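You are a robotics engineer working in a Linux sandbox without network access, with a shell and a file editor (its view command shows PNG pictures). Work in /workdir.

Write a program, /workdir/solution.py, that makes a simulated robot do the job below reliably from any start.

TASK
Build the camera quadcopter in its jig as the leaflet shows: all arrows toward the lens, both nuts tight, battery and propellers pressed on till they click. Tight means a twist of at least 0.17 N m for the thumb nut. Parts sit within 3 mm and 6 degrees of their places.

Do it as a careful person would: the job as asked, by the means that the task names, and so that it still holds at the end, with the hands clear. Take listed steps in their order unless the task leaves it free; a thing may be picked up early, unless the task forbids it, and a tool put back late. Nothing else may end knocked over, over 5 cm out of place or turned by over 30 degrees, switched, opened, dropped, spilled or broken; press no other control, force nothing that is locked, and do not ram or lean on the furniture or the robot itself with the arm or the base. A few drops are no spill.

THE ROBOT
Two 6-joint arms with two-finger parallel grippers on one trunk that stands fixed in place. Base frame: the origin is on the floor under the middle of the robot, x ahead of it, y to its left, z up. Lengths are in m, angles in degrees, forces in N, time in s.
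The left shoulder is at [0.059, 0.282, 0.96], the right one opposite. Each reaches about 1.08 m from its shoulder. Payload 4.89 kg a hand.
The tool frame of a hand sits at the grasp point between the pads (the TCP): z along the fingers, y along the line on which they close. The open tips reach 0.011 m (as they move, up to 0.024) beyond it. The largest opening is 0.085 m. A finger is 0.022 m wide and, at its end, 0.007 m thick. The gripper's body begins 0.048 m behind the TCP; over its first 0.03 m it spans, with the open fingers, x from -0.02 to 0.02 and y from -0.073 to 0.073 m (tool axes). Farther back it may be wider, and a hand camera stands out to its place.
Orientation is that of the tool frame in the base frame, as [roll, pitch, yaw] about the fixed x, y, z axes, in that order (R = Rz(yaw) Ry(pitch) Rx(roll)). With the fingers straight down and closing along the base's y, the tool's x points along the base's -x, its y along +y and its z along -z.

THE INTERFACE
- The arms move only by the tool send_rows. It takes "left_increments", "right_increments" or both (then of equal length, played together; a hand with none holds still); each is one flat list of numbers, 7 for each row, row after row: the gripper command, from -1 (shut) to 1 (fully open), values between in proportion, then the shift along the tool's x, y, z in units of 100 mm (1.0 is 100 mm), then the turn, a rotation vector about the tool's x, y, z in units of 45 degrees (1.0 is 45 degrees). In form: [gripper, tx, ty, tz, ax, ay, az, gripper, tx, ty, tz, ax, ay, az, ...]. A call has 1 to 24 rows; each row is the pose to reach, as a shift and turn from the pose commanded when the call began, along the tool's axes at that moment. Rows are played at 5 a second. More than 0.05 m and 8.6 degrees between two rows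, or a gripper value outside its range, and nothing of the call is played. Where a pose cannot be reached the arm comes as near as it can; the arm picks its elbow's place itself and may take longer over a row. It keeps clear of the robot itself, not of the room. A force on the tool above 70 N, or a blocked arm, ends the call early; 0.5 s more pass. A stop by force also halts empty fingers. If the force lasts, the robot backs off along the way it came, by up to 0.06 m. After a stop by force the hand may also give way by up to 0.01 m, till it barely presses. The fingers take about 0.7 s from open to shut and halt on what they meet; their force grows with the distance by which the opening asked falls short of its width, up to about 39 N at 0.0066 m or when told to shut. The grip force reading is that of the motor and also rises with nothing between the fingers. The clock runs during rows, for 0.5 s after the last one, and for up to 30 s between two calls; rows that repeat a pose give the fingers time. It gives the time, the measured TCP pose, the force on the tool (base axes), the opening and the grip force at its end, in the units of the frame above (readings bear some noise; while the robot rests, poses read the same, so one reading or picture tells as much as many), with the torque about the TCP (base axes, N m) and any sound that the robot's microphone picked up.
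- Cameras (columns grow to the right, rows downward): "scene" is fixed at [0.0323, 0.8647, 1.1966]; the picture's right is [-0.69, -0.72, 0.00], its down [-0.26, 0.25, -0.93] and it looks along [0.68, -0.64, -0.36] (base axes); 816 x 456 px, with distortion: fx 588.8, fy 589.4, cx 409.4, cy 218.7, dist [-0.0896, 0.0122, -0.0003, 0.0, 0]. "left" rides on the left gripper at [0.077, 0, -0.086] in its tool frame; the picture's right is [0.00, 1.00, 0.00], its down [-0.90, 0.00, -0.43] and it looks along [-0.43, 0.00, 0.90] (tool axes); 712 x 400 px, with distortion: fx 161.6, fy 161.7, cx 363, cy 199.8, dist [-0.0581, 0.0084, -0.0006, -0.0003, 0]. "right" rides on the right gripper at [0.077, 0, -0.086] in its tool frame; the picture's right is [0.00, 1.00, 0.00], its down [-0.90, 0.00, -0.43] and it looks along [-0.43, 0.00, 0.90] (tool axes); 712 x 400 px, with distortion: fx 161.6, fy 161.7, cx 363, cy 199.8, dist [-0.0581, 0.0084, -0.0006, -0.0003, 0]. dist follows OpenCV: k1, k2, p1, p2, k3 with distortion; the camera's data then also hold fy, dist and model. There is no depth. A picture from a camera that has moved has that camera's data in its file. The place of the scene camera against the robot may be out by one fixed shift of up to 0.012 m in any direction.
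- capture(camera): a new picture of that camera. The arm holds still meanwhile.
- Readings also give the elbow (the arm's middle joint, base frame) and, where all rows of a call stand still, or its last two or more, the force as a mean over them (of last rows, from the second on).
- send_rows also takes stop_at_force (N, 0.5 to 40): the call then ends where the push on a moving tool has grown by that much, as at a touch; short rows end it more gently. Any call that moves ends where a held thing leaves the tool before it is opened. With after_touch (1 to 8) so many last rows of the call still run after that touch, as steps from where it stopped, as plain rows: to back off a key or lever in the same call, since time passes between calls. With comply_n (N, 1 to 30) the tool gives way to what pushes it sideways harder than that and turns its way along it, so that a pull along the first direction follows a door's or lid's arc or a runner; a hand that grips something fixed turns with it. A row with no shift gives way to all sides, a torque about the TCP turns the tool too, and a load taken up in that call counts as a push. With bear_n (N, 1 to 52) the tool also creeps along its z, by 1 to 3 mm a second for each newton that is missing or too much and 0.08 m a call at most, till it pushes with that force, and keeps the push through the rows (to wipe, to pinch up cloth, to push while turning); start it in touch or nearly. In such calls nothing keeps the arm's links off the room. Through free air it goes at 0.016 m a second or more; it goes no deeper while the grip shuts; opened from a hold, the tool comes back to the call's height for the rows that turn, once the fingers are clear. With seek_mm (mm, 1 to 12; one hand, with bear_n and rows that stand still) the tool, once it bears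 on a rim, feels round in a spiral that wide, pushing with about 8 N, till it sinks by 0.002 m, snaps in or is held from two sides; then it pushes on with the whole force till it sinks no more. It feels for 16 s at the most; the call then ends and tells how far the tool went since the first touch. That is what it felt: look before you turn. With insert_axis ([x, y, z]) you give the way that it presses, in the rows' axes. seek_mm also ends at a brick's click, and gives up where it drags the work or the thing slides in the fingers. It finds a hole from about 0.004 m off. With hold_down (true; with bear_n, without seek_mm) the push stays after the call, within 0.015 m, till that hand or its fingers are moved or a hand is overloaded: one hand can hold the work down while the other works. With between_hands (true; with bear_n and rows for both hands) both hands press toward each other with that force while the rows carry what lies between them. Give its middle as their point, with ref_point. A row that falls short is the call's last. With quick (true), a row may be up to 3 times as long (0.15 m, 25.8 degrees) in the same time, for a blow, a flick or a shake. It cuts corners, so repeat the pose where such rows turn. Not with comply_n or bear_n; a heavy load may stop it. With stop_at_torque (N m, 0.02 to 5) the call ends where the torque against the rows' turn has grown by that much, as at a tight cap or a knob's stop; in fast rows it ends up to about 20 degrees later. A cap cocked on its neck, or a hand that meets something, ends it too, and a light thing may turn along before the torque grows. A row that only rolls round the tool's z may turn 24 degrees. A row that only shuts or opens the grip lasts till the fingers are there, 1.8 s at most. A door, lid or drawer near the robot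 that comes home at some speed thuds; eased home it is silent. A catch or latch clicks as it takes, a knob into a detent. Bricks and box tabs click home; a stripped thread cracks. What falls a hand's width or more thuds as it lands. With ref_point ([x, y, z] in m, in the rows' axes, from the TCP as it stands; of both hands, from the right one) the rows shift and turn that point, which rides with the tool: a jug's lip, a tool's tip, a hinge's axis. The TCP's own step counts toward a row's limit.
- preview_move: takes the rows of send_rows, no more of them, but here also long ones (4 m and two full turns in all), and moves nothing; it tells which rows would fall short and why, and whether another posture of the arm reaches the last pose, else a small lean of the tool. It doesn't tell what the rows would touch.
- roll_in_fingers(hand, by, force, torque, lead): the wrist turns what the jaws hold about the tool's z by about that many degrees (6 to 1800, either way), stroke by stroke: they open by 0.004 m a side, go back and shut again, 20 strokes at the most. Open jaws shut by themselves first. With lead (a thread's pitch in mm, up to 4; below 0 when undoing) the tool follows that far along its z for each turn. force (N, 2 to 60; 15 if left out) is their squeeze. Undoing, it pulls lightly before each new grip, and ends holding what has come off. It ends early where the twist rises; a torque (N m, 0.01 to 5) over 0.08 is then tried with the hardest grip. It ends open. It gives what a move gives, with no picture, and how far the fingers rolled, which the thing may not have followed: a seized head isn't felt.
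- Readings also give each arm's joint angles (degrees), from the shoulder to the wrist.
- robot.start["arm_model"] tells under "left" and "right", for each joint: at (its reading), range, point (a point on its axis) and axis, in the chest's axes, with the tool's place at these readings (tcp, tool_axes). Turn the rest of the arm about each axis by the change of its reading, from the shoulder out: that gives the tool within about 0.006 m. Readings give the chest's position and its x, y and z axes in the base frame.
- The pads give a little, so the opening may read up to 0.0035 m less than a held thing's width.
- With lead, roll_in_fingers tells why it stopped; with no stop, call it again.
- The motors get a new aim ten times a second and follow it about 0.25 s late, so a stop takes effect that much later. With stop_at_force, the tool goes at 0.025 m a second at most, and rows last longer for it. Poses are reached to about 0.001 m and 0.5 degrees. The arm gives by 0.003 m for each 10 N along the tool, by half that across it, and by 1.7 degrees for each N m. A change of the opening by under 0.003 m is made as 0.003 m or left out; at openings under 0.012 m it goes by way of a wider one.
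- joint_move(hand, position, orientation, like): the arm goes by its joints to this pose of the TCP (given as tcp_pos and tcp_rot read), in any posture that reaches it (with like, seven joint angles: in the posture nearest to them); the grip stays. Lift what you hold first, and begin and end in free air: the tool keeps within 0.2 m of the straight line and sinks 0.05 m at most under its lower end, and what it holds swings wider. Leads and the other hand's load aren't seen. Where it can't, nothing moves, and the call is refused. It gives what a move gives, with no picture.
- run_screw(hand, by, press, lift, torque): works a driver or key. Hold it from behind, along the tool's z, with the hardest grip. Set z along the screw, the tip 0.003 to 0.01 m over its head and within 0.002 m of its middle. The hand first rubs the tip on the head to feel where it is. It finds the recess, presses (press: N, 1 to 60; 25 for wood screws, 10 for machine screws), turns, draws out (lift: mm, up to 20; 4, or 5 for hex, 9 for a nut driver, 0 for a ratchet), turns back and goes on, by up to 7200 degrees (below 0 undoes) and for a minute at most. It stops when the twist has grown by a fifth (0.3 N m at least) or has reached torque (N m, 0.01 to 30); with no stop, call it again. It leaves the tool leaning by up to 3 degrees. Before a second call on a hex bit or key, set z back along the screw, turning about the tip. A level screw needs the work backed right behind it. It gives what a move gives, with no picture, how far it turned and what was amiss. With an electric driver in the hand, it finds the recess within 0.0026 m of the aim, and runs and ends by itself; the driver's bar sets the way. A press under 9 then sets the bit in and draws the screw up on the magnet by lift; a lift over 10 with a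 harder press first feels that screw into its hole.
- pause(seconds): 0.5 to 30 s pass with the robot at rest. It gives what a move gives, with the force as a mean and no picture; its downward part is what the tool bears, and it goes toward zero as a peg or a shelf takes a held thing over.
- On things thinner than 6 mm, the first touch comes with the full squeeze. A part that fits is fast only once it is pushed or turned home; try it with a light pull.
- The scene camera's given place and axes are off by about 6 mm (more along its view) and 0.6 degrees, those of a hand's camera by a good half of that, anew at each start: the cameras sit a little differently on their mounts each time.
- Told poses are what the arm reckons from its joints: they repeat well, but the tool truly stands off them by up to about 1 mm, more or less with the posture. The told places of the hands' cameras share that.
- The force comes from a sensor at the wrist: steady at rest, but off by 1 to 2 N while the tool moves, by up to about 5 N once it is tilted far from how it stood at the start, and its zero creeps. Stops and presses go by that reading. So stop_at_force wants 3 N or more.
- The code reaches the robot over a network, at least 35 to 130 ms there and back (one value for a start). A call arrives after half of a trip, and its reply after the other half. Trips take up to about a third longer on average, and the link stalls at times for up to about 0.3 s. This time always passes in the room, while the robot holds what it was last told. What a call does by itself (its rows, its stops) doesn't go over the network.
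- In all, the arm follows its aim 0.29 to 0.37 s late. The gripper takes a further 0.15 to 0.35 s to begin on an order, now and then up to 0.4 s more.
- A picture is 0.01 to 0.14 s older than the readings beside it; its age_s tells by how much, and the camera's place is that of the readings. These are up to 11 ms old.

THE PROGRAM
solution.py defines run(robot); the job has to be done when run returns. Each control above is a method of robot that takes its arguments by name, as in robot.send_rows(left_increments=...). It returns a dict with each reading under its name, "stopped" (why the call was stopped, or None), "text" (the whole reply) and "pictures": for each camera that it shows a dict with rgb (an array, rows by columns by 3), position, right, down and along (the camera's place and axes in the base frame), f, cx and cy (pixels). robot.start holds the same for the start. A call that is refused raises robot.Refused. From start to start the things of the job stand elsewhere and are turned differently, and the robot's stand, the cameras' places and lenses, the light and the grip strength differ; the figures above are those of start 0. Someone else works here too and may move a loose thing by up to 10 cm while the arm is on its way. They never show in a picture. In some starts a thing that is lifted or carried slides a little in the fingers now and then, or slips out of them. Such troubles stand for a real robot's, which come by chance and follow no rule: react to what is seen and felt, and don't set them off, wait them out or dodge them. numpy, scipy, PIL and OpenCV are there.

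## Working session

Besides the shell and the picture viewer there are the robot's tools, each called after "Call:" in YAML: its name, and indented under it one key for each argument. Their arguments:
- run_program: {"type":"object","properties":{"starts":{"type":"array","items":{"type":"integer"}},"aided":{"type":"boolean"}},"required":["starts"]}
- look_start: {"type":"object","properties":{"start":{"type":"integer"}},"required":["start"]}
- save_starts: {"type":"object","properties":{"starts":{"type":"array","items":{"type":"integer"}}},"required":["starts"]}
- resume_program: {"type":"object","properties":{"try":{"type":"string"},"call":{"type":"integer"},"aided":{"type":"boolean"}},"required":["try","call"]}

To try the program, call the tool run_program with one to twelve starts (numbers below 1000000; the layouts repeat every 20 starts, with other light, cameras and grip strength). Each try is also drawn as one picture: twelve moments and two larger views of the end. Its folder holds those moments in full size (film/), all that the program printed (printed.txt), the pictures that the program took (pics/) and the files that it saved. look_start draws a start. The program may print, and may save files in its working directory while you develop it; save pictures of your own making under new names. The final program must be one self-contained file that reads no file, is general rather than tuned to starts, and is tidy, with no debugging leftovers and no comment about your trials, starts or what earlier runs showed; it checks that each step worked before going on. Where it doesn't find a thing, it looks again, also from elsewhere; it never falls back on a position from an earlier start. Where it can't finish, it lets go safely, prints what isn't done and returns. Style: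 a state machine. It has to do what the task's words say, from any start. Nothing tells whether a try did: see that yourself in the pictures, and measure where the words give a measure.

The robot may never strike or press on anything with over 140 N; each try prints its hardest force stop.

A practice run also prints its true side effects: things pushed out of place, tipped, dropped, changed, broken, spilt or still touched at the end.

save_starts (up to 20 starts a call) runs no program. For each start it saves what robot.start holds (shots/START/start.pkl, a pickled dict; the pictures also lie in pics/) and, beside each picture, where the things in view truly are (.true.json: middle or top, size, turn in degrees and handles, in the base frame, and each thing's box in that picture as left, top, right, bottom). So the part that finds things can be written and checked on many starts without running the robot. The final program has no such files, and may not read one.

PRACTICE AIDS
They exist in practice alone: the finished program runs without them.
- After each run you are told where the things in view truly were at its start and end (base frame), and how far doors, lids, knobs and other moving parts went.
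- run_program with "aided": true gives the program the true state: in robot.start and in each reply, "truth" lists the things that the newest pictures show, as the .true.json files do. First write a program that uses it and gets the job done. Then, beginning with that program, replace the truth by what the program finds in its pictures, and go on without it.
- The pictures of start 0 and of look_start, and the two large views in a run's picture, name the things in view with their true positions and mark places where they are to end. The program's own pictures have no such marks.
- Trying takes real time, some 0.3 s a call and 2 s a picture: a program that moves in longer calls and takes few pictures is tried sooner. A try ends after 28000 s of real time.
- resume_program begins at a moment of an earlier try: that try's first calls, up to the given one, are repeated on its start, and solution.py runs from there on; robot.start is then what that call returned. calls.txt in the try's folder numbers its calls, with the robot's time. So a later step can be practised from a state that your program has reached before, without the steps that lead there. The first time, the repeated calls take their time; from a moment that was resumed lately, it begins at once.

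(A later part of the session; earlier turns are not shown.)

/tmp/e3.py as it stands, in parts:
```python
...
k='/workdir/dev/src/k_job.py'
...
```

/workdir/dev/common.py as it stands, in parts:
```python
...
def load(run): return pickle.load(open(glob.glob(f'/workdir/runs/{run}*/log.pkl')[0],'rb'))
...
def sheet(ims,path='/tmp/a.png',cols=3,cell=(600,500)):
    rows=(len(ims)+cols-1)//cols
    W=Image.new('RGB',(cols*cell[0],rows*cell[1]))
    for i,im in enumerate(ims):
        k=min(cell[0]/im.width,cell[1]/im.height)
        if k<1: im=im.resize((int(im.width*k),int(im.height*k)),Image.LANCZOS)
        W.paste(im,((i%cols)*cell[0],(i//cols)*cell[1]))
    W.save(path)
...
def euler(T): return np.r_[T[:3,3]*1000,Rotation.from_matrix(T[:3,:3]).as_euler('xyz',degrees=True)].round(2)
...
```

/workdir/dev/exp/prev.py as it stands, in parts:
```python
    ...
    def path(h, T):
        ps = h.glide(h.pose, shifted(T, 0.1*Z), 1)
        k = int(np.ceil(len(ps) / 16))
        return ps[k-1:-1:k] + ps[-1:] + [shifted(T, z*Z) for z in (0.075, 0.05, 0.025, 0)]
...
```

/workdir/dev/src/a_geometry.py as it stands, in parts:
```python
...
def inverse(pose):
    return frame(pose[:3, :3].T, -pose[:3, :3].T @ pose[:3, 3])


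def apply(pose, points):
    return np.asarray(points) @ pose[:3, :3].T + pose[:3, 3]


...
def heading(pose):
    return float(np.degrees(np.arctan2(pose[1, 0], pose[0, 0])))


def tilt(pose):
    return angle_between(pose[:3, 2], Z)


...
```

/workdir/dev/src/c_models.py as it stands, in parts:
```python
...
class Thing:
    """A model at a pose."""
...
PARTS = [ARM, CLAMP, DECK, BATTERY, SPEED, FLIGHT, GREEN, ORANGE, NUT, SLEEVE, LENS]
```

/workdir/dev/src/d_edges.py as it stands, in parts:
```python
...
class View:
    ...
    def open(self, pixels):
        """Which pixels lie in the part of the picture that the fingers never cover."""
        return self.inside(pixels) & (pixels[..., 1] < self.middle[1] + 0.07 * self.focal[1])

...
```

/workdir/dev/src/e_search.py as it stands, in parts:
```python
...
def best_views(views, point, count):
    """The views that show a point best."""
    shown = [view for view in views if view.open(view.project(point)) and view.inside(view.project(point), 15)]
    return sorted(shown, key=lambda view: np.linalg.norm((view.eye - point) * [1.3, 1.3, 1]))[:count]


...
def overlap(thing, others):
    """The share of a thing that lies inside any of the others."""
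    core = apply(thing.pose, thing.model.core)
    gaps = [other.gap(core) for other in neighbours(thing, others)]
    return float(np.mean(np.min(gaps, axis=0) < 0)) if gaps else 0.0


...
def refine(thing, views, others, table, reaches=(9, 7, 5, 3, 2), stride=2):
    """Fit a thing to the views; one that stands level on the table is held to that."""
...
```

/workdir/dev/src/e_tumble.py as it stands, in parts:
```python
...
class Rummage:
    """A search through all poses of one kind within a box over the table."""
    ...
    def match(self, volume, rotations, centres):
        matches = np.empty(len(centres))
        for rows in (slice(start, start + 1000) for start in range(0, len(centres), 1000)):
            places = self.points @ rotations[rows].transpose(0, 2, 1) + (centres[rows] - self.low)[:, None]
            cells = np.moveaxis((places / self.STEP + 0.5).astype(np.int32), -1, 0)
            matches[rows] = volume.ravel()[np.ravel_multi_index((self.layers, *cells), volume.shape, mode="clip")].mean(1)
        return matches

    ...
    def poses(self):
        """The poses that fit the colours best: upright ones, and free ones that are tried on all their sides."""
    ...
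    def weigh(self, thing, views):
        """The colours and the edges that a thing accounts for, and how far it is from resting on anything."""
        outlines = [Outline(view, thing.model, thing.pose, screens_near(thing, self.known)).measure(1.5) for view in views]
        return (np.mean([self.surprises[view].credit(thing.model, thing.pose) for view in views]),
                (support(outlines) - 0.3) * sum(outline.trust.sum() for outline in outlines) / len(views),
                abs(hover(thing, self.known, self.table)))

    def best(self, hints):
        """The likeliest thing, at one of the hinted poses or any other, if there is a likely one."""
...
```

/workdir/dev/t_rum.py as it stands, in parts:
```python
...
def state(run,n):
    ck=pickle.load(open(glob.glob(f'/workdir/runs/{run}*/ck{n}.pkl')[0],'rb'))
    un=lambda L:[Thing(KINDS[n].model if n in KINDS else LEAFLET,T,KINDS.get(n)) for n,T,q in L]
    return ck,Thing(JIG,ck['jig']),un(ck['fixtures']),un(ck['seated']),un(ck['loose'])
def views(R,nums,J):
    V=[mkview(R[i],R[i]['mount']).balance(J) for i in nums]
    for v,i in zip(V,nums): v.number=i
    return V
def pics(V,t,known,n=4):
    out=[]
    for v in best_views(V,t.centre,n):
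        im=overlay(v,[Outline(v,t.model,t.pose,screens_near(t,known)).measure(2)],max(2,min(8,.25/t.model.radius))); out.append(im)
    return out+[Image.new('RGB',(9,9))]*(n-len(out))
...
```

View /tmp/a.png

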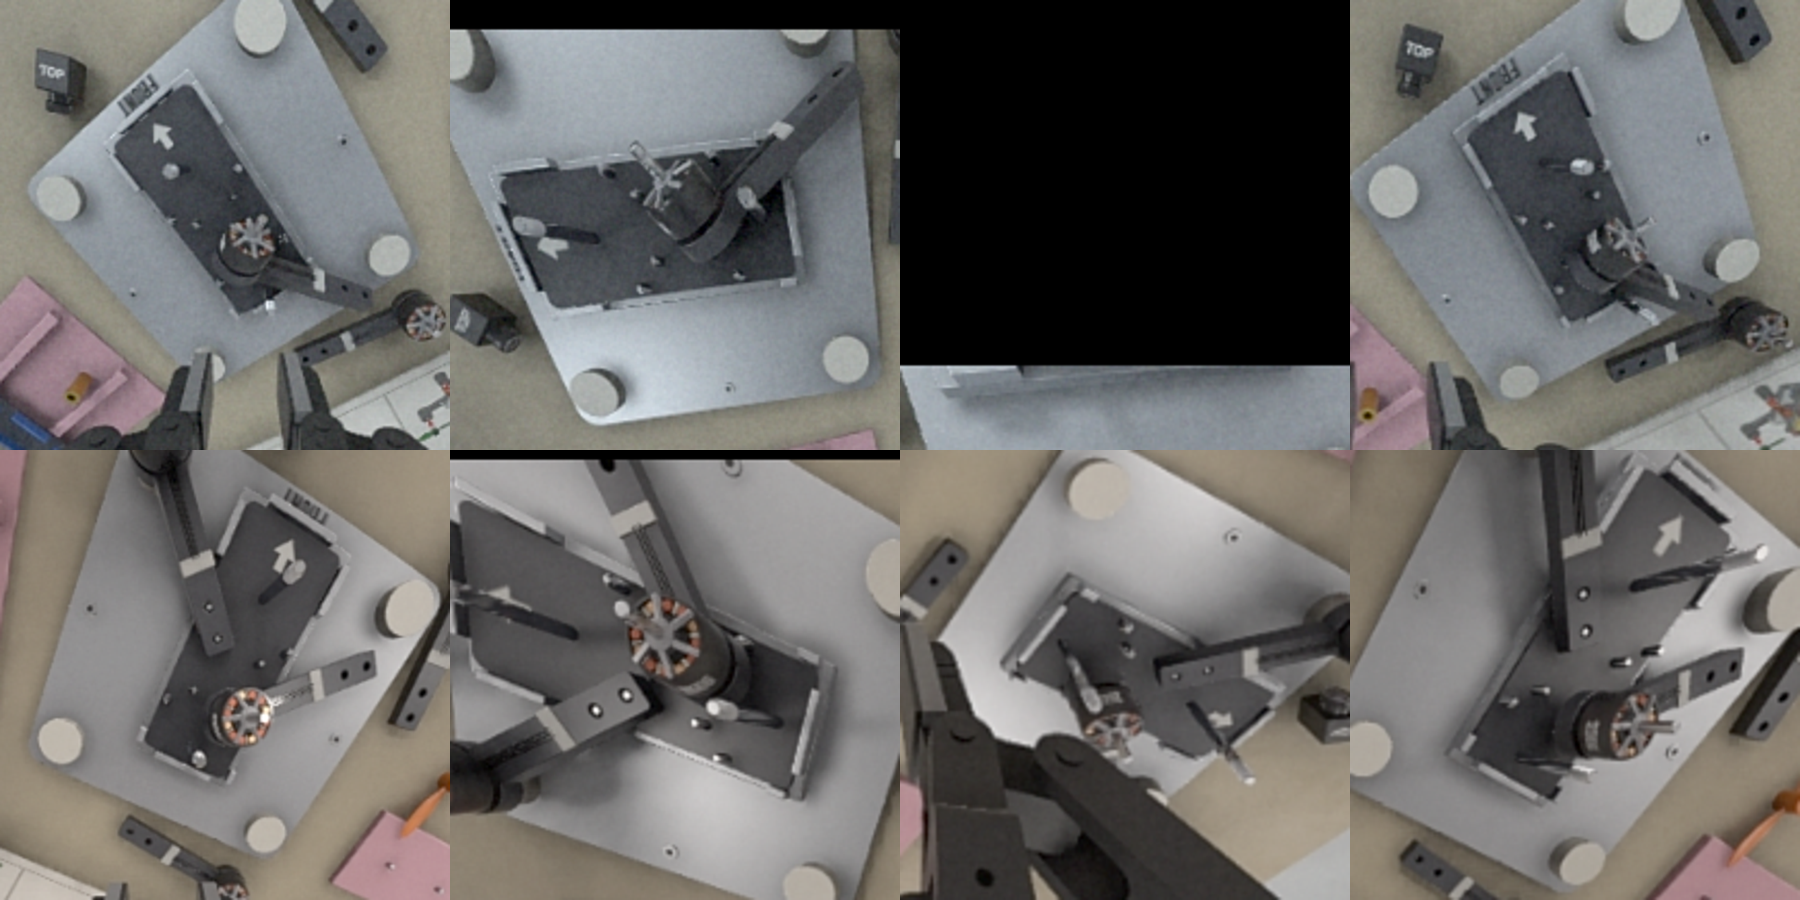

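```bash
cd /workdir && cat > /tmp/v2.py <<'EOF'
import sys; sys.path[:0]=['/workdir/dev']
from t_rum import *
import e_tumble
run,n,name,rng=sys.argv[1:5]; R=load(run); ck,jig,fx,se,lo=state(run,n)
kind=next(k for k in PARTS if k.name.startswith(name)); a,b=map(int,rng.split('-'))
V=views(R,range(a,b+1),jig.pose)
print([ (v.eye-jig.pose[:3,3]).round(2) for v in V])
c=np.r_[np.mean([v.eye for v in V],0)[:2],jig.pose[2,3]]; half=.17
c=jig.pose[:3,3]
known=[jig]+fx+se+lo
e_tumble.DOUBTFUL=0.15
r=Rummage(kind,V,known,c,half,ck['rim']); best=r.best([])
for m,cr,th in r.tried[:8]: print('%.2f q%.2f c%.0f e%.0f g%.1f'%(m,th.quality,cr[0]*1e6,cr[1],cr[2]*1e3),th.centre,euler(inverse(jig.pose)@th.pose),'tilt %.0f'%tilt(th.pose))
sheet(sum([pics(V,th,known) for m,cr,th in r.tried[:2]],[]),cols=4,cell=(450,450))
EOF
export OMP_NUM_THREADS=1; python /tmp/v2.py 044_start206 219 motor 78-81; cat dev/src/d_edges.py
```

```text
[array([ 0.02, -0.03,  0.24]), array([0.13, 0.02, 0.24]), array([ 0.18, -0.09,  0.24]), array([ 0.07, -0.14,  0.24])]
from c_hand_shape import *  # DEV


# ---------------------------------------------------------------- pictures, and edges in them

# Neighbouring edge points err together: all those of a fit count as this many measurements.
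INDEPENDENT = 20

# A smoothed picture is kept in whole numbers, this many to a level of the camera's.
SHADES = 256

# For each colour, the mix of red, green and blue that falls on leaving a patch of it.
FADES = {"dark": (-1, -1, -1), "hole": (-1, -1, -1), "white": (1, 1, 1), "green": (-1.5, 2, -0.7),
         "orange": (1.5, -0.9, -1), "red": (1.2, -1.5, -0.4), "purple": (0.3, -1.5, 1.2), "blue": (-1.6, 0, 1.2),
         "yellow": (0.9, 0.5, -1.9), "pink": (1.2, -1.6, 0.6), "grey": (-1, 0, 1.2)}

# Each colour against the table top's, in logarithms: lightness and its spread; red less green, yellow less blue,
# and their spread along and across the line from the table's colour.
TINTS = {"table": (-0.1, 0.25, 0, 0, 0.045, 0.045), "grey": (-0.05, 0.25, -0.11, -0.22, 0.05, 0.04),
         "dark": (-1.2, 0.35, -0.07, -0.15, 0.11, 0.09), "white": (0.4, 0.15, -0.09, -0.15, 0.05, 0.05),
         "pink": (-0.1, 0.3, 0.2, -0.1, 0.05, 0.05), "blue": (-0.7, 0.4, -0.45, -0.8, 0.2, 0.1),
         "purple": (-0.8, 0.4, 0.25, -0.7, 0.22, 0.11), "red": (-1.0, 0.4, 1.05, 0.53, 0.33, 0.14),
         "orange": (-0.5, 0.4, 0.5, 0.8, 0.25, 0.1), "yellow": (-0.4, 0.4, 0.12, 0.75, 0.25, 0.08),
         "green": (-0.6, 0.45, -0.7, 0.09, 0.22, 0.11)}
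TINT_AXES = np.array([(1 / 3, 1 / 3, 1 / 3), (1, -1, 0), (0.5, 0.5, -1)])
TINT_LOW, TINT_STEP, TINT_SHAPE = np.array([-1.6, -1.0, -1.2]), np.array([0.1, 0.025, 0.025]), (24, 100, 100)


def tint_table():
    """For each colour, its chance at each cell of the space of tints."""
    light, red, yellow = (np.indices(TINT_SHAPE).reshape(3, -1).T * TINT_STEP + TINT_LOW).T
    likelihoods = np.empty((len(TINTS), len(light)), np.float32)
    for row, (level, spread, a, b, along, across) in zip(likelihoods, TINTS.values()):
        cos, sin = unit([a + 1e-9, b])
        distance = (((light - level) / spread) ** 2 + (((red - a) * cos + (yellow - b) * sin) / along) ** 2
                    + (((yellow - b) * cos - (red - a) * sin) / across) ** 2)
        row[:] = (1 + distance / 8) ** -6
    likelihoods /= likelihoods.sum(0) + 0.003
    chances = dict(zip(TINTS, likelihoods))
    grey, dark, white = chances["grey"], chances["dark"], chances["white"]
    return dict(chances, grey=grey + 0.8 * white, dark=dark + 0.25 * grey, white=white + 0.3 * grey,
                yellow=chances["yellow"] + 0.7 * chances["orange"], laden=chances["pink"] + 0.7 * (dark + chances["blue"]),
                hole=1 / (1 + np.exp(4 * (light + 0.8))).astype(np.float32),
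                metal=1 - chances["table"] - chances["pink"] - chances["green"])


CHANCES = tint_table()


class View:
    """One picture of a hand's camera, with the camera's pose and lens."""

    def __init__(self, picture, tool, mount):
        self.rgb = picture["rgb"]  # DEV
        self.smooth = cv2.GaussianBlur(np.asarray(picture["rgb"], np.uint16) * SHADES, (0, 0), 0.6)
        self.tool = tool
        self.focal = np.array([picture["f"], picture.get("fy", picture["f"])])
        self.middle = np.array([picture["cx"], picture["cy"]])
        self.lens = np.asarray(picture.get("dist", np.zeros(5)), float)
        self.size = np.array(self.smooth.shape[1::-1])
        self.screens, self.tints = [], None
        self.remount(mount)

    def remount(self, mount):
        self.mount, self.pose = mount, self.tool @ CAMERA @ mount
        self.eye = self.pose[:3, 3]

    def aboard(self):
        """The same view, in the frame of the tool that took it."""
        view = copy.copy(self)
        view.tool, view.screens = np.eye(4), [(model, inverse(self.tool) @ pose) for model, pose in self.screens[:1]]
        view.remount(self.mount)
        return view

    def project(self, points):
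        """Pixels of points in the base frame; far outside the picture for those behind the camera."""
        local = (points - self.eye) @ self.pose[:3, :3]
        depth = np.maximum(local[..., 2], 1e-4)
        x, y = np.clip(local[..., 0] / depth, -4, 4), np.clip(local[..., 1] / depth, -4, 4)
        k1, k2, p1, p2, k3 = self.lens
        r2 = x * x + y * y
        swell = 1 + r2 * (k1 + r2 * (k2 + r2 * k3))
        return np.stack([x * swell + 2 * p1 * x * y + p2 * (r2 + 2 * x * x),
                         y * swell + 2 * p2 * x * y + p1 * (r2 + 2 * y * y)], -1) * self.focal + self.middle

    def rays(self, pixels):
        matrix = np.array([[self.focal[0], 0, self.middle[0]], [0, self.focal[1], self.middle[1]], [0, 0, 1]])
        flat = cv2.undistortPointsIter(np.asarray(pixels, float).reshape(-1, 1, 2), matrix, self.lens,
                                       None, None, (cv2.TERM_CRITERIA_COUNT, 20, 0))[:, 0]
        return unit(np.c_[flat, np.ones(len(flat))]) @ self.pose[:3, :3].T

    def balance(self, jig):
        """Tell each pixel's tint from the colour of the table round the jig."""
        spots = np.array([(x, y, 0) for x in np.arange(-0.15, 0.22, 0.015) for y in np.arange(-0.55, 0.55, 0.015)])
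        spots = apply(jig, spots[np.abs(spots).max(1) > 0.11])
        spots = spots[self.open(self.project(spots))]
        nearest = spots[np.argsort(np.linalg.norm(spots - self.eye, axis=1))[:700]]
        tints = cv2.transform(cv2.log(self.smooth.astype(np.float32) / SHADES + 6), TINT_AXES)
        samples = sample(tints, self.project(nearest)[None])[0] if len(nearest) > 50 else tints[20:200:9, ::9].reshape(-1, 3)
        alike = np.linalg.norm(samples[:, None, 1:] - samples[::5, 1:], axis=2) < 0.035
        tints -= np.median(samples[alike[:, (alike.sum(0) * np.exp(6 * samples[::5, 2].clip(max=0.2))).argmax()]], axis=0)
        cells = np.clip(np.rint((tints - TINT_LOW) / TINT_STEP), 0, np.array(TINT_SHAPE) - 1).astype(np.int32)
        self.tints = (cells[..., 0] * TINT_SHAPE[1] + cells[..., 1]) * TINT_SHAPE[2] + cells[..., 2]
        return self

    def tint_at(self, pixels):
        column, row = np.moveaxis(np.clip(np.rint(pixels), 0, self.size - 1).astype(int), -1, 0)
        return self.tints[row, column]

    def open(self, pixels):
        """Which pixels lie in the part of the picture that the fingers never cover."""
        return self.inside(pixels) & (pixels[..., 1] < self.middle[1] + 0.07 * self.focal[1])

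    def inside(self, pixels, margin=0):
        return ((pixels >= margin) & (pixels <= self.size - 1 - margin)).all(-1)

    def hidden(self, points, screens=()):
        """Which points lie behind the hand itself or behind one of the (model, pose) screens."""
        offsets = points - self.eye
        distance = np.linalg.norm(offsets, axis=1)
        rays = offsets / distance[:, None]
        covered = np.zeros(len(points), bool)
        for model, pose in [*self.screens, *screens]:
            to_centre = apply(pose, model.centre) - self.eye
            rows = np.flatnonzero(to_centre @ to_centre - (rays @ to_centre) ** 2 < model.radius ** 2)
            if len(rows):
                depth = model.cast(apply(inverse(pose), self.eye), rays[rows] @ pose[:3, :3])[0]
                covered[rows] |= depth < distance[rows] - 0.7 * MM
        return covered


def sample(image, pixels):
    """Bilinear samples of an image at an array (rows by columns by 2) of pixels."""
    return cv2.remap(image, pixels.astype(np.float32), None, cv2.INTER_LINEAR, borderMode=cv2.BORDER_REPLICATE)


class Outline:
    """The edges that a model at a pose should show in a view, as points with a way across each."""

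    def __init__(self, view, model, pose, screens=(), stride=1):
        eye = apply(inverse(pose), view.eye)
        rows, owner = model.edges(eye)
        facing = ((rows[:, 6:].reshape(-1, 2, 3) * (eye - rows[:, None, :3])).sum(2) > 0).sum(1)
        shown = (facing == 1) | ((facing == 2) & model.two_tone[owner]) | ~rows[:, 6:].any(1)
        self.index = np.flatnonzero(shown)[::stride]
        points, tangent, wall, cap = rows[self.index].reshape(-1, 4, 3).transpose(1, 0, 2)
        owner = owner[self.index]
        across = unit(np.cross(points - eye, tangent))
        across *= np.where((across * (wall + cap)).sum(1) < 0, -1, 1)[:, None]
        shares = (across * wall).sum(1), (across * cap).sum(1)
        rounding = np.array([s.bevel for s in model.solids])[owner] * (shares[0] + shares[1] - 1)
        points = points - across * np.where((shares[0] > 0) & (shares[1] > 0), rounding, 0)[:, None]

        pixels = view.project(apply(pose, points))
        along = view.project(apply(pose, points + tangent * MM * 0.1)) - pixels
        normal = unit(along[:, ::-1] * [1, -1])
        gain = ((view.project(apply(pose, points + across * MM * 0.1)) - pixels) * normal).sum(1) / (MM * 0.1)
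        normal *= np.sign(gain)[:, None]
        gain = np.maximum(np.abs(gain), 1.0)

        probes = points + across * (np.array([-2.2, -0.9, 0.9, 2.2])[:, None] / gain)[..., None]
        depth, which, face = (a.reshape(4, -1) for a in model.cast(eye, unit(probes - eye).reshape(-1, 3)))
        colour = model.colours(which, face)
        flip = (which[1] != owner) | ((which[2] == owner) & (face[2] != 0))
        depth, which, face, colour = (np.where(flip, a[::-1], a) for a in (depth, which, face, colour))
        sign = np.where(flip, -1.0, 1.0)[:, None]
        distance = np.linalg.norm(points - eye, axis=1)
        keep = ((which[1] == owner) & (colour[1] != colour[2]) & np.isin(colour[1], list(FADES))
                & ((depth[2] > distance - 4 / gain) | (which[2] == owner)) & view.inside(pixels, 4))
        keep[keep] &= ~view.hidden(apply(pose, probes[0][keep]), screens)
        keep[keep] &= ~view.hidden(apply(pose, probes[3][keep]), screens)
        lone = ((colour[0] == colour[1]) & (face[0] == face[1]) & (colour[3] == colour[2]) & (face[3] == face[2]))

        self.view, self.index = view, self.index[keep]
        self.points, self.pixels = apply(pose, points[keep]), pixels[keep]
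        self.normal = (normal * sign)[keep]
        self.slope = (across * sign * gain[:, None])[keep] @ pose[:3, :3].T
        self.colour = colour[1][keep]
        self.trust = (np.where(lone, 1.0, 0.3) * np.minimum(1, np.linalg.norm(along, axis=1) * 10))[keep]
        self.offset = self.weight = np.zeros(len(self.points))

    def measure(self, reach):
        """Find each edge in the picture within reach pixels: sets offset (pixels) and weight."""
        if not len(self.points):
            return self
        steps = np.arange(-np.ceil(reach) - 2, np.ceil(reach) + 2.1, 0.5)
        spots = self.pixels[:, None] + self.normal[:, None] * steps[:, None]
        sideways = self.normal[:, None, ::-1] * [0.8, -0.8]
        profile = sum(sample(self.view.smooth, spots + k * sideways) / (3 * SHADES) for k in (-1, 0, 1))
        drop = profile[:, :-2] - profile[:, 2:]
        wide = profile[:, :-6] - profile[:, 6:]
        drop, steps = drop[:, 2:-2], steps[3:-3]
        fade = unit([FADES[c] for c in self.colour])
        polarity = np.clip(np.einsum("nkc,nc->nk", unit(wide), fade) * 4 + 0.3, 0, 1)
        strength = np.linalg.norm(drop, axis=2)
        peaks = np.zeros(strength.shape, bool)
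        peaks[:, 1:-1] = (strength[:, 1:-1] >= strength[:, :-2]) & (strength[:, 1:-1] >= strength[:, 2:])
        likeness = self.likeness(spots[:, :-6], spots[:, 6:])
        merit = np.sqrt(strength) * (0.25 + likeness) * polarity * peaks * np.exp(-0.5 * (steps / reach) ** 2)
        rows, best = np.arange(len(merit)), np.clip(merit.argmax(1), 1, len(steps) - 2)
        before, at, after = (strength[rows, best + k] for k in (-1, 0, 1))
        self.offset = steps[best] + 0.25 * np.clip((after - before) / np.maximum(2 * at - before - after, 1e-6), -1, 1)
        clarity = np.clip((at - 2.5) / 9, 0, 1) * polarity[rows, best] * (merit[rows, best] > 0)
        self.weight = self.trust * clarity * np.minimum(1, 0.4 + 1.5 * likeness[rows, best])
        return self

    def likeness(self, inner, outer):
        """How much more the inner pixels have each edge's colour than the outer ones."""
        likeness = np.full(inner.shape[:-1], 0.5)
        for colour in set(self.colour) if self.view.tints is not None else ():
            rows = self.colour == colour
            inside, outside = (CHANCES[colour][self.view.tint_at(pixels[rows])] for pixels in (inner, outer))
            likeness[rows] = inside * (1 - outside)
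        return likeness

    def jacobian(self, about):
        return np.c_[self.slope, np.cross(self.points - about, self.slope)]


def robust_step(jacobian, offset, weight, scale, stiffness, pull):
    """The step that best explains the offsets, outliers aside, against a prior."""
    step = np.zeros(jacobian.shape[1])
    for widen in (3, 2, 1.4, 1, 1):
        kept = weight / (1 + ((offset - jacobian @ step) / (scale * widen)) ** 2) ** 2
        information = (jacobian.T * kept) @ jacobian + stiffness
        step = np.linalg.solve(information, jacobian.T @ (kept * offset) + stiffness @ pull)
    return step


def fit(model, pose, views, reaches, spread, screens=(), stride=1):
    """The pose at which the model's edges lie on those in the views, and the outlines last measured.

    spread holds how far the pose may stray from the one given, in metres and in degrees (each one figure, or three).
    """
    stiffness = np.diag(0.1 / np.r_[np.ones(3) * spread[0], np.radians(np.ones(3) * spread[1])] ** 2)
    prior, middle = pose, frame(origin=model.centre)
    for reach in reaches:
        outlines = [Outline(view, model, pose, screens, stride).measure(reach) for view in views]
        about = apply(pose, model.centre)
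        jacobian = np.vstack([o.jacobian(about) for o in outlines])
        offset, weight = np.concatenate([o.offset for o in outlines]), np.concatenate([o.weight for o in outlines])
        step = robust_step(jacobian, offset, weight * INDEPENDENT / max(INDEPENDENT, weight.sum()),
                           max(0.35, reach / 4), stiffness, difference(prior @ middle, pose @ middle))
        pose = nudged(pose @ middle, step) @ inverse(middle)
        for outline in outlines:
            outline.offset = outline.offset - outline.jacobian(about) @ step
    return pose, outlines


def support(outlines, within=0.7):
    """The share of the expected edges that the pictures show where they should be."""
    met = sum((np.minimum(o.weight * 2, o.trust) * np.exp(-(o.offset / within) ** 2)).sum() for o in outlines)
    return met / (sum(o.trust.sum() for o in outlines) + 5)
RECORD, TAG, LOG = [], [], []  # DEV
def note(*words): LOG.append(" ".join(str(np.round(w, 2)) if isinstance(w, (float, np.ndarray, np.floating)) else str(w) for w in words))  # DEV
def show(views, model, pose, screens=()): SHOWN.extend((view.number, list(TAG), (o := Outline(view, model, pose, screens).measure(2)).pixels, o.normal, o.offset, o.weight) for view in views)  # DEV
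SHOWN, CALLS = [], [0]  # DEV
def mmdeg(step): return np.r_[step[:3] / MM, np.degrees(step[3:])]  # DEVTraceback (most recent call last):
    fh = fp.fileno()
         ^^^^^^^^^
AttributeError: '_idat' object has no attribute 'fileno'

During handling of the above exception, another exception occurred:

Traceback (most recent call last):
  File "/tmp/v2.py", line 14, in <module>
    sheet(sum([pics(V,th,known) for m,cr,th in r.tried[:2]],[]),cols=4,cell=(450,450))
    ~~~~~^^^^^^^^^^^^^^^^^^^^^^^^^^^^^^^^^^^^^^^^^^^^^^^^^^^^^^^^^^^^^^^^^^^^^^^^^^^^^
  File "/workdir/dev/common.py", line 17, in sheet
    W.save(path)
    ~~~~~~^^^^^^
ValueError: cannot write empty image
```

View /tmp/a.png

```bash
cd /workdir && cat > /tmp/v3.py <<'EOF'
import sys; sys.path[:0]=['/workdir/dev']
from t_rum import *
import e_tumble
run,n,name,rng=sys.argv[1:5]; R=load(run); ck,jig,fx,se,lo=state(run,n)
kind=next(k for k in PARTS if k.name.startswith(name)); a,b=map(int,rng.split('-'))
V=views(R,range(a,b+1),jig.pose)
c=jig.pose[:3,3]; half=.17
known=[jig]+fx+se+lo
print([(t.kind.name,t.centre) for t in lo if t.kind is kind])
r=Rummage(kind,V,known,c,half,ck['rim'])
out=[]
for pose in r.poses():
    vs=best_views(V,apply(pose,kind.model.centre),5)
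    if not vs: print('noviews',apply(pose,kind.model.centre)); continue
    m=r.match(r.volume,pose[None,:3,:3],apply(pose,kind.model.centre)[None])[0]
    t=refine(Thing(kind.model,pose,kind),vs,known,c[2],(6,4,3,2,1.5))
    w=r.weigh(t,vs); out.append((w[0],t))
    print('%.2f'%m,apply(pose,kind.model.centre),len(vs),'q%.2f'%t.quality,t.centre,'tilt %.0f yaw %.0f'%(tilt(t.pose),heading(t.pose)),'c%.0f e%.0f g%.1f'%(w[0]*1e6,w[1],w[2]*1e3),'ov %.2f'%overlap(t,known))
out.sort(key=lambda o:-o[0])
ims=sum([pics(V,th,known) for m,th in out[:2]],[])
for v in V:
    s=r.surprises[v]; g=s.gains['dark'].reshape(s.shape)
    ims.append(Image.fromarray((127+127*g).astype('u1')))
sheet(ims,cols=4,cell=(450,400))
EOF
export OMP_NUM_THREADS=1; python /tmp/v3.py 044_start206 219 motor 78-81
```

```text
[('motor arm', array([0.857, 0.036, 0.761])), ('motor arm', array([0.648, 0.114, 0.761]))]
noviews [ 0.606 -0.036  0.843]
noviews [ 0.616 -0.088  0.843]
noviews [ 0.614 -0.034  0.844]
noviews [ 0.6   -0.025  0.839]
noviews [ 0.625 -0.095  0.847]
noviews [ 0.63  -0.036  0.845]
noviews [ 0.604 -0.051  0.847]
noviews [ 0.612 -0.104  0.843]
noviews [ 0.626 -0.073  0.822]
noviews [ 0.626 -0.073  0.822]
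noviews [ 0.626 -0.073  0.822]
noviews [ 0.626 -0.073  0.822]
noviews [ 0.626 -0.073  0.822]
noviews [ 0.626 -0.073  0.822]
noviews [ 0.626 -0.073  0.822]
noviews [ 0.626 -0.073  0.822]
noviews [ 0.626 -0.073  0.822]
noviews [ 0.626 -0.073  0.822]
noviews [ 0.626 -0.073  0.822]
noviews [ 0.626 -0.073  0.822]
noviews [ 0.626 -0.073  0.822]
noviews [ 0.626 -0.073  0.822]
noviews [ 0.629 -0.064  0.851]
noviews [ 0.63  -0.067  0.824]
noviews [ 0.619 -0.072  0.836]
noviews [ 0.63 -0.07  0.83]
noviews [ 0.626 -0.053  0.829]
noviews [ 0.63  -0.052  0.831]
noviews [ 0.624 -0.066  0.845]
noviews [ 0.63  -0.056  0.823]
noviews [ 0.628 -0.072  0.842]
noviews [ 0.621 -0.062  0.841]
noviews [ 0.622 -0.063  0.839]
noviews [ 0.627 -0.061  0.831]
noviews [ 0.61  -0.063  0.837]
noviews [ 0.619 -0.065  0.838]
```

View /tmp/a.png

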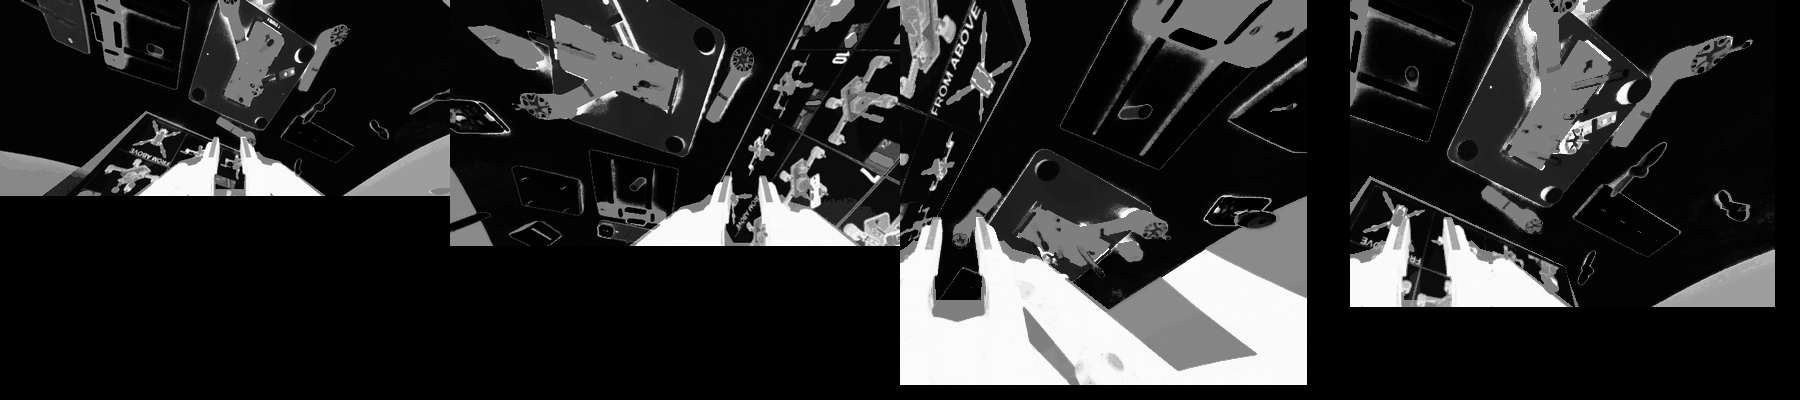

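```bash
cd /workdir && n=$(grep -n "STRESS drop battery" runs/044_start212/log.txt | cut -d: -f1); sed -n "$n,+32p" runs/044_start212/log.txt | cut -c1-200; echo; n=$(grep -n "STRESS drop battery" runs/044_start211/log.txt | cut -d: -f1); tail -n +$n runs/044_start211/log.txt | grep "STRESS\|SETBACK\|^choose\|examined\|== drag\|== search\|^set\|^verify\|^felt\|^pressed\|touched\|^shut" | cut -c1-170 | head -120
```

```text
STRESS drop battery [113.11 -76.91 109.34]
SETBACK the battery slipped out of the fingers
== recover t=1416 call=678 cpu=107
   > 679 pause {'seconds': 1} 
rummage battery [(2.63, 0.66, 615, 54), (2.62, 0.66, 615, 127), (2.62, 0.66, 615, 127), (1.23, 0.35, 451, 90)]
== choose t=1431 call=689 cpu=112
CHECKPOINT 689 seated 13
== examine t=1431 call=689 cpu=112
lag [ 0.2 -0.3  2.3] [ 0.01  0.28 -0.12] [-0.2  1.4  0.3]
lag [0.1 0.6 2.5] [ 0.08  0.21 -0.12] [-0.2  1.8  0.4]
rummage battery [(2.68, 0.54, 1104, 54), (2.67, 0.55, 1103, 54), (2.66, 0.55, 1103, 126), (1.43, 0.37, 839, 88)]
examined battery [612.66  76.71 768.63] 53.72 0.54 5
== choose t=1454 call=702 cpu=117
CHECKPOINT 702 seated 13
choose battery fit left 4.73 0 [0.61 0.08 0.77] [0.73 0.   0.83] tilts [54.  0. 54.  0.]
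== inspect t=1454 call=702 cpu=117
remeasure battery 3 [0.57] [ 0.13  0.07 -0.19  0.13 -0.11 -0.15] 53.83
grounded -0.39
== choose t=1464 call=708 cpu=118
choose battery fit left 2.74 0 [0.61 0.08 0.77] [0.73 0.   0.83] tilts [54.  0. 54.  0.]
== take t=1464 call=708 cpu=118
SETBACK there is no clear way for the left hand
== recover t=1464 call=708 cpu=118
   > 709 pause {'seconds': 1} 
== choose t=1468 call=710 cpu=118
CHECKPOINT 710 seated 13
choose battery fit left 4.74 0 [0.61 0.08 0.77] [0.73 0.   0.83] tilts [54.  0. 54.  0.]
== inspect t=1468 call=710 cpu=118
remeasure battery 3 [0.56] [ 0.09  0.1  -0.43  0.4   0.02  0.53] 53.84
grounded -0.49
== choose t=1474 call=716 cpu=118
choose battery fit left 2.74 0 [0.61 0.08 0.77] [0.73 0.   0.83] tilts [54.  0. 54.  0.]
== take t=1474 call=716 cpu=118

STRESS drop battery [ 54.77 -51.06 109.52]
SETBACK the battery slipped out of the fingers
examined battery [714.52  -6.18 778.58] 145.46 0.65 5
choose battery relay left 14.81 0 [ 0.71 -0.01  0.78] [0.65 0.12 0.76] tilts [145.  40.  50.  65.]
choose battery relay left 12.97 0 [ 0.71 -0.01  0.78] [0.65 0.12 0.76] tilts [145.  40.  49.  65.]
shut 58.0 56.4 [ 2.6  1.8 -1. ] 28.0
set [-0.34 -0.21  5.62  0.16  0.09  0.21] [ 5.5  2.  -0.3]
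SETBACK the battery does not get down to the table here
set [ 0.42 -0.68 10.92  0.06 -0.09  0.07] [ 4.1  2.9 -1. ]
SETBACK the battery does not get down to the table here
set [-0.49 -0.13  4.62  0.01 -0.35  0.11] [4.6 1.  1.2]
examined battery [617.17 224.78 751.01] 0.0 0.33 5
choose battery fit right 2.33 0 [0.62 0.22 0.75] [ 0.78 -0.05  0.83] tilts [0. 0. 0. 0.]
choose battery fit right 0.33 0 [0.62 0.23 0.75] [ 0.78 -0.05  0.83] tilts [0. 0. 0. 0.]
shut 30.0 29.6 [0.3 0.5 1.4] 28.7
felt [ 0.47  0.27  2.57 -0.    0.1   0.11] [ 0.7 -0.1  1.9]
verify [0.44 0.27 1.12 0.61 2.9  0.45] 0.46 [0.38 0.46]
pressed 26 [ 1.64 -0.25  1.34 -0.1   0.3   0.2 ] [-0.1  0.6  4.6] 0 8.4
pressed 38 [ 1.44 -0.95  1.54  0.2  -0.1   0.1 ] [-0.4  0.8  5.1] 0 8.4
verify [-0.06  0.17  1.77  1.36  1.42  0.77] 0.39 [0.31 0.39]
pressed 26 [-0.18 -0.01  1.44 -0.2   0.   -0.3 ] [-0.2  0.1  4.9] 0 8.4
pressed 38 [ 0.02  0.49  1.34 -0.2   0.1  -0.3 ] [0.2 0.1 5.5] 0 8.4
verify [ 3.11  0.09  1.19 -0.31  2.51  0.82] 0.41 [0.34 0.41]
SETBACK the battery has not gone home on its seat
choose battery fit right 2.53 0 [ 0.78 -0.05  0.81] [ 0.78 -0.05  0.83] tilts [3. 0. 3. 0.]
choose battery fit right 0 0 [ 0.78 -0.05  0.81] [ 0.79 -0.05  0.83] tilts [5. 0. 0. 0.]
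verify [ 0.24  0.26  2.13  0.41 -0.66  1.49] 0.43 [0.33 0.43]
pressed 26 [ 0.69  0.59  1.69 -0.2   0.1   0.15] [-0.1 -0.3  4.5] 0 8.8
pressed 38 [ 1.29  0.89  1.39  0.1  -0.2   0.15] [-0.4 -0.5  5.4] 0 8.8
verify [ 0.08  0.35 -0.25 -0.04 -0.04  0.12] 0.38 [0.38 0.42]
pressed 26 [-1.05 -0.22 -1.1   0.1  -0.2  -0.2 ] [-0.1  0.   4.7] 0 8.8
pressed 38 [-1.25 -0.02 -1.1   0.    0.   -0.2 ] [-0.8 -0.3  6.2] 0 8.8
verify [-0.2   0.3  -0.12 -0.09 -0.11  0.14] 0.37 [0.37 0.37]
SETBACK the battery has not gone home on its seat
choose battery fit right 2.66 0 [ 0.78 -0.05  0.81] [ 0.78 -0.05  0.83] tilts [0. 0. 0. 0.]
choose battery fit right 0.59 0 [ 0.78 -0.05  0.81] [ 0.78 -0.05  0.83] tilts [1. 0. 1. 0.]
shut 30.0 29.6 [0.7 0.6 1.3] 28.8
felt [ 0.35  0.37  3.97 -0.25  0.02 -0.28] [0.3 0.5 1.7]
verify [-0.04  0.49  1.61  0.16  0.55  1.08] 0.41 [0.33 0.41]
pressed 26 [ 0.13  0.23  1.24  0.2  -0.   -0.31] [-0.5 -0.1  5.6] 0 8.4
pressed 38 [-0.37 -0.27  1.44  0.4  -0.4  -0.21] [1.3 0.7 4.5] 0 8.4
verify [ 0.04  0.28  0.27 -0.05  0.03  0.02] 0.35 [0.35 0.39]
pressed 26 [-1.38  0.38  1.6   0.2  -0.2  -0.05] [0.3 0.4 3.8] 0 8.4
pressed 38 [-0.78  0.68  1.6   0.1   0.1  -0.05] [-1.  -1.1  5.9] 0 8.4
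verify [-0.05  0.4   0.17 -0.05  0.02  0.06] 0.37 [0.37 0.39]
SETBACK the battery has not gone home on its seat
choose battery fit right 2.58 0 [ 0.78 -0.05  0.81] [ 0.78 -0.05  0.83] tilts [0. 0. 0. 0.]
choose battery fit right 0.46 0 [ 0.78 -0.05  0.81] [ 0.78 -0.05  0.83] tilts [3. 0. 3. 0.]
shut 30.0 29.6 [1.2 0.3 1.9] 29.2
felt [ 0.44  0.16  3.99  0.14  0.24 -0.04] [0.9 0.5 1.4]
verify [1.09 0.16 1.42 0.08 2.61 0.95] 0.38 [0.32 0.38]
pressed 26 [ 1.41  0.41  1.34 -0.1  -0.1  -0.13] [-0.3  1.1  4.8] 0 8.4
pressed 38 [ 1.81 -0.39 -0.36  0.2  -0.1  -0.13] [0.6 0.9 0.9] 0 8.4
verify [ 0.1   0.32 -0.16 -0.07 -0.03  0.28] 0.39 [0.39 0.39]
pressed 26 [-1.3  -0.31 -0.85  0.1  -0.2   0.03] [0.5 0.4 4.5] 0 8.4
pressed 38 [-0.7   0.19 -1.15  0.1  -0.1   0.03] [-0.3  0.4  6. ] 0 8.4
verify [-0.15  0.35  0.03 -0.03 -0.06  0.09] 0.38 [0.38 0.42]
SETBACK the battery has not gone home on its seat
choose battery fit right 2.6 0 [ 0.78 -0.05  0.81] [ 0.78 -0.05  0.83] tilts [0. 0. 0. 0.]
choose battery fit right 0.65 0 [ 0.78 -0.05  0.81] [ 0.78 -0.05  0.83] tilts [1. 0. 1. 0.]
shut 30.0 29.6 [0.5 0.9 1.6] 29.8
felt [0.5  0.31 4.57 0.23 0.07 0.15] [0.5 0.3 2.3]
verify [ 1.49 -0.02  1.38 -0.96  2.04  1.05] 0.42 [0.33 0.42]
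pressed 26 [ 0.89  0.41  1.53 -0.1  -0.   -0.09] [-0.3  0.4  5.5] 0 8.4
pressed 38 [ 0.69  0.01  1.53 -0.    0.1  -0.09] [0.2 0.7 5.1] 0 8.4
verify [1.48 0.16 1.17 0.59 2.38 1.09] 0.38 [0.33 0.38]
pressed 26 [ 1.55 -0.01 -0.92  0.1  -0.3  -0.2 ] [0.5 0.3 4.4] 0 8.4
pressed 38 [ 1.45 -0.11 -0.92 -0.   -0.1  -0.2 ] [0.8 0.2 4.7] 0 8.4
verify [-0.26  0.12 -0.23 -0.01 -0.09  0.15] 0.37 [0.37 0.4 ]
SETBACK the battery has not gone home on its seat
choose battery fit right 2.7 0 [ 0.78 -0.05  0.81] [ 0.78 -0.05  0.83] tilts [0. 0. 0. 0.]
choose battery fit right 0.65 0 [ 0.78 -0.05  0.81] [ 0.78 -0.05  0.83] tilts [1. 0. 1. 0.]
shut 30.0 29.6 [ 0.9 -0.4  1.2] 29.1
felt [0.02 0.24 7.67 0.09 0.15 0.11] [0.8 0.4 1.6]
felt [-0.58  0.94  7.17  0.59 -0.25 -1.78] [0.5 0.  1.6]
felt [-0.42  0.04  7.14  0.4  -0.34 -0.13] [0.7 0.6 1.6]
felt [-1.42 -1.36  6.94  0.4  -0.65 -1.23] [0.7 0.6 1.2]
SETBACK the battery does not go onto its seat
set [-0.14  0.27  7.67  0.09  0.05  0.04] [1.  0.1 0.8]
SETBACK the battery does not get down to the table here
set [ 0.55  0.03  7.57 -0.04 -0.27  0.34] [-0.2  0.7  2.2]
```

View /workdir/runs/044_start211/film.png

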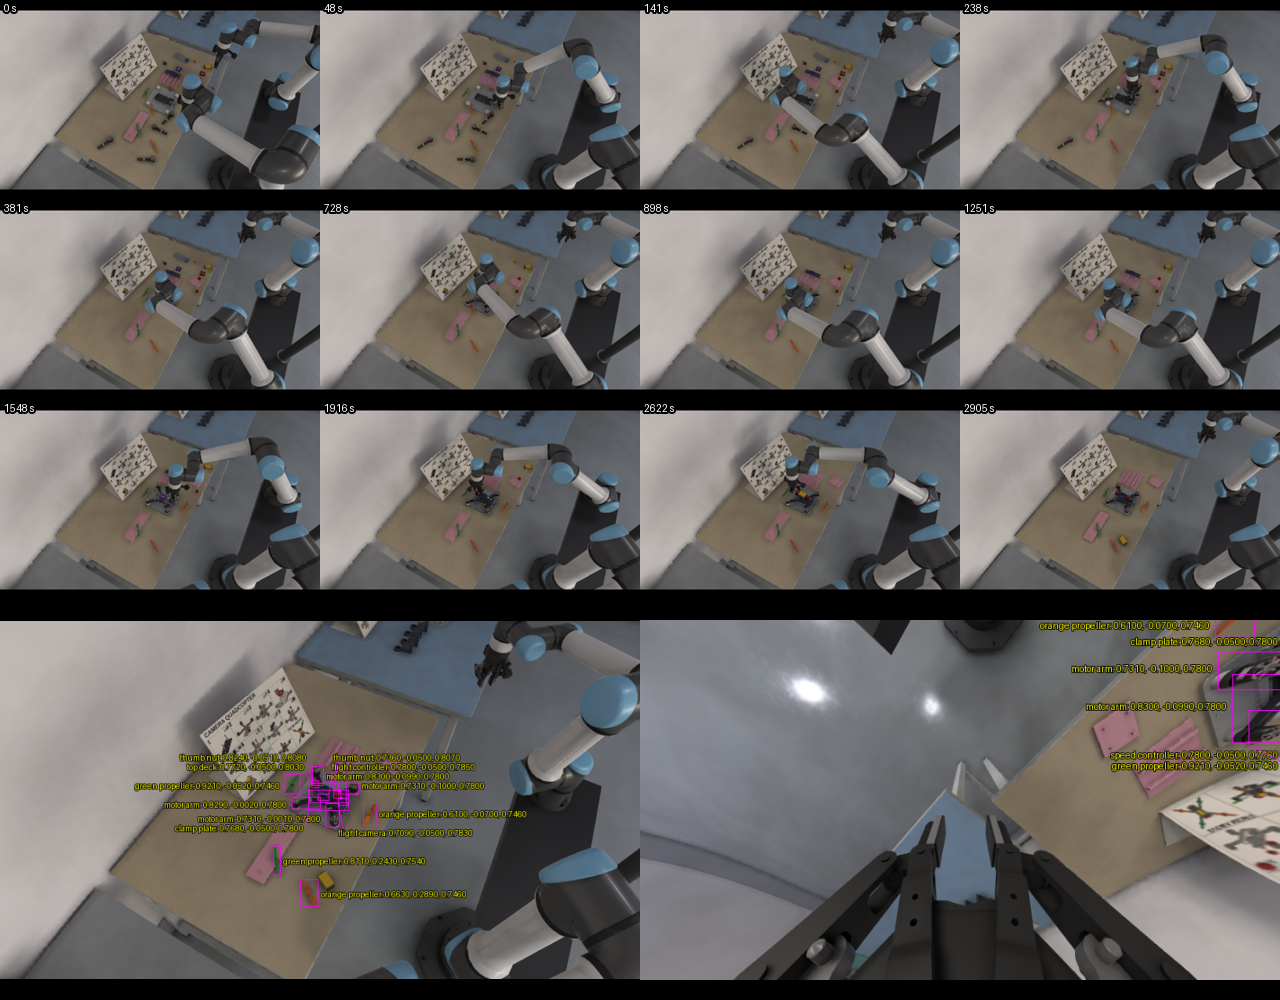

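```bash
cd /workdir && grep -n "rummage battery" runs/044_start211/log.txt | cut -c1-200; grep -n -A8 "^BATTERY" dev/src/c_models.py; python - <<'EOF'
import sys; sys.path[:0]=['/workdir/dev']
from common import *
S=pickle.load(open('/workdir/runs/044_start211/shown.pkl','rb'))
print([(s[0],s[1][0][:4]) for s in S if s[1][1]=='battery'][:40])
EOF
```

```text
868:rummage battery [(2.6, 0.65, 1259, 145), (2.59, 0.64, 1261, 147), (2.57, 0.64, 1257, 145), (2.57, 0.65, 1252, 34)]
903:rummage battery [(2.78, 0.33, 1275, 0), (2.77, 0.33, 1275, 0), (2.77, 0.33, 1275, 0), (2.74, 0.33, 1274, 0)]
158:BATTERY = Kind("battery", battery_model(), period=180)
159-SPEED = Kind("speed controller", board_model("red"), square=True)
160-FLIGHT = Kind("flight controller", board_model("purple"), square=True)
161-GREEN = Kind("green propeller", propeller_model("green", 1), 2, 180)
162-ORANGE = Kind("orange propeller", propeller_model("orange", -1), 2, 180)
163-NUT = Kind("thumb nut", nut_model(), 2, 0)
164-SLEEVE = Kind("spacer sleeve", sleeve_model(), 2, 0, reversible=True)
165-LENS = Kind("flight camera", camera_model(), square=True)
166-PARTS = [ARM, CLAMP, DECK, BATTERY, SPEED, FLIGHT, GREEN, ORANGE, NUT, SLEEVE, LENS]
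[(372, 'insp'), (373, 'insp'), (374, 'take'), (379, 'exam'), (380, 'exam'), (381, 'exam'), (382, 'exam'), (383, 'exam'), (384, 'insp'), (385, 'insp'), (386, 'insp'), (387, 'take'), (388, 'set_'), (389, 'set_'), (390, 'set_'), (391, 'exam'), (392, 'exam'), (393, 'exam'), (394, 'exam'), (395, 'exam'), (396, 'insp'), (397, 'insp'), (398, 'take'), (400, 'aim'), (399, 'aim'), (400, 'aim'), (401, 'veri'), (402, 'veri'), (401, 'veri'), (402, 'veri'), (403, 'veri'), (404, 'veri'), (403, 'veri'), (404, 'veri'), (405, 'veri'), (406, 'veri'), (405, 'veri'), (406, 'veri'), (407, 'insp'), (408, 'insp')]
```

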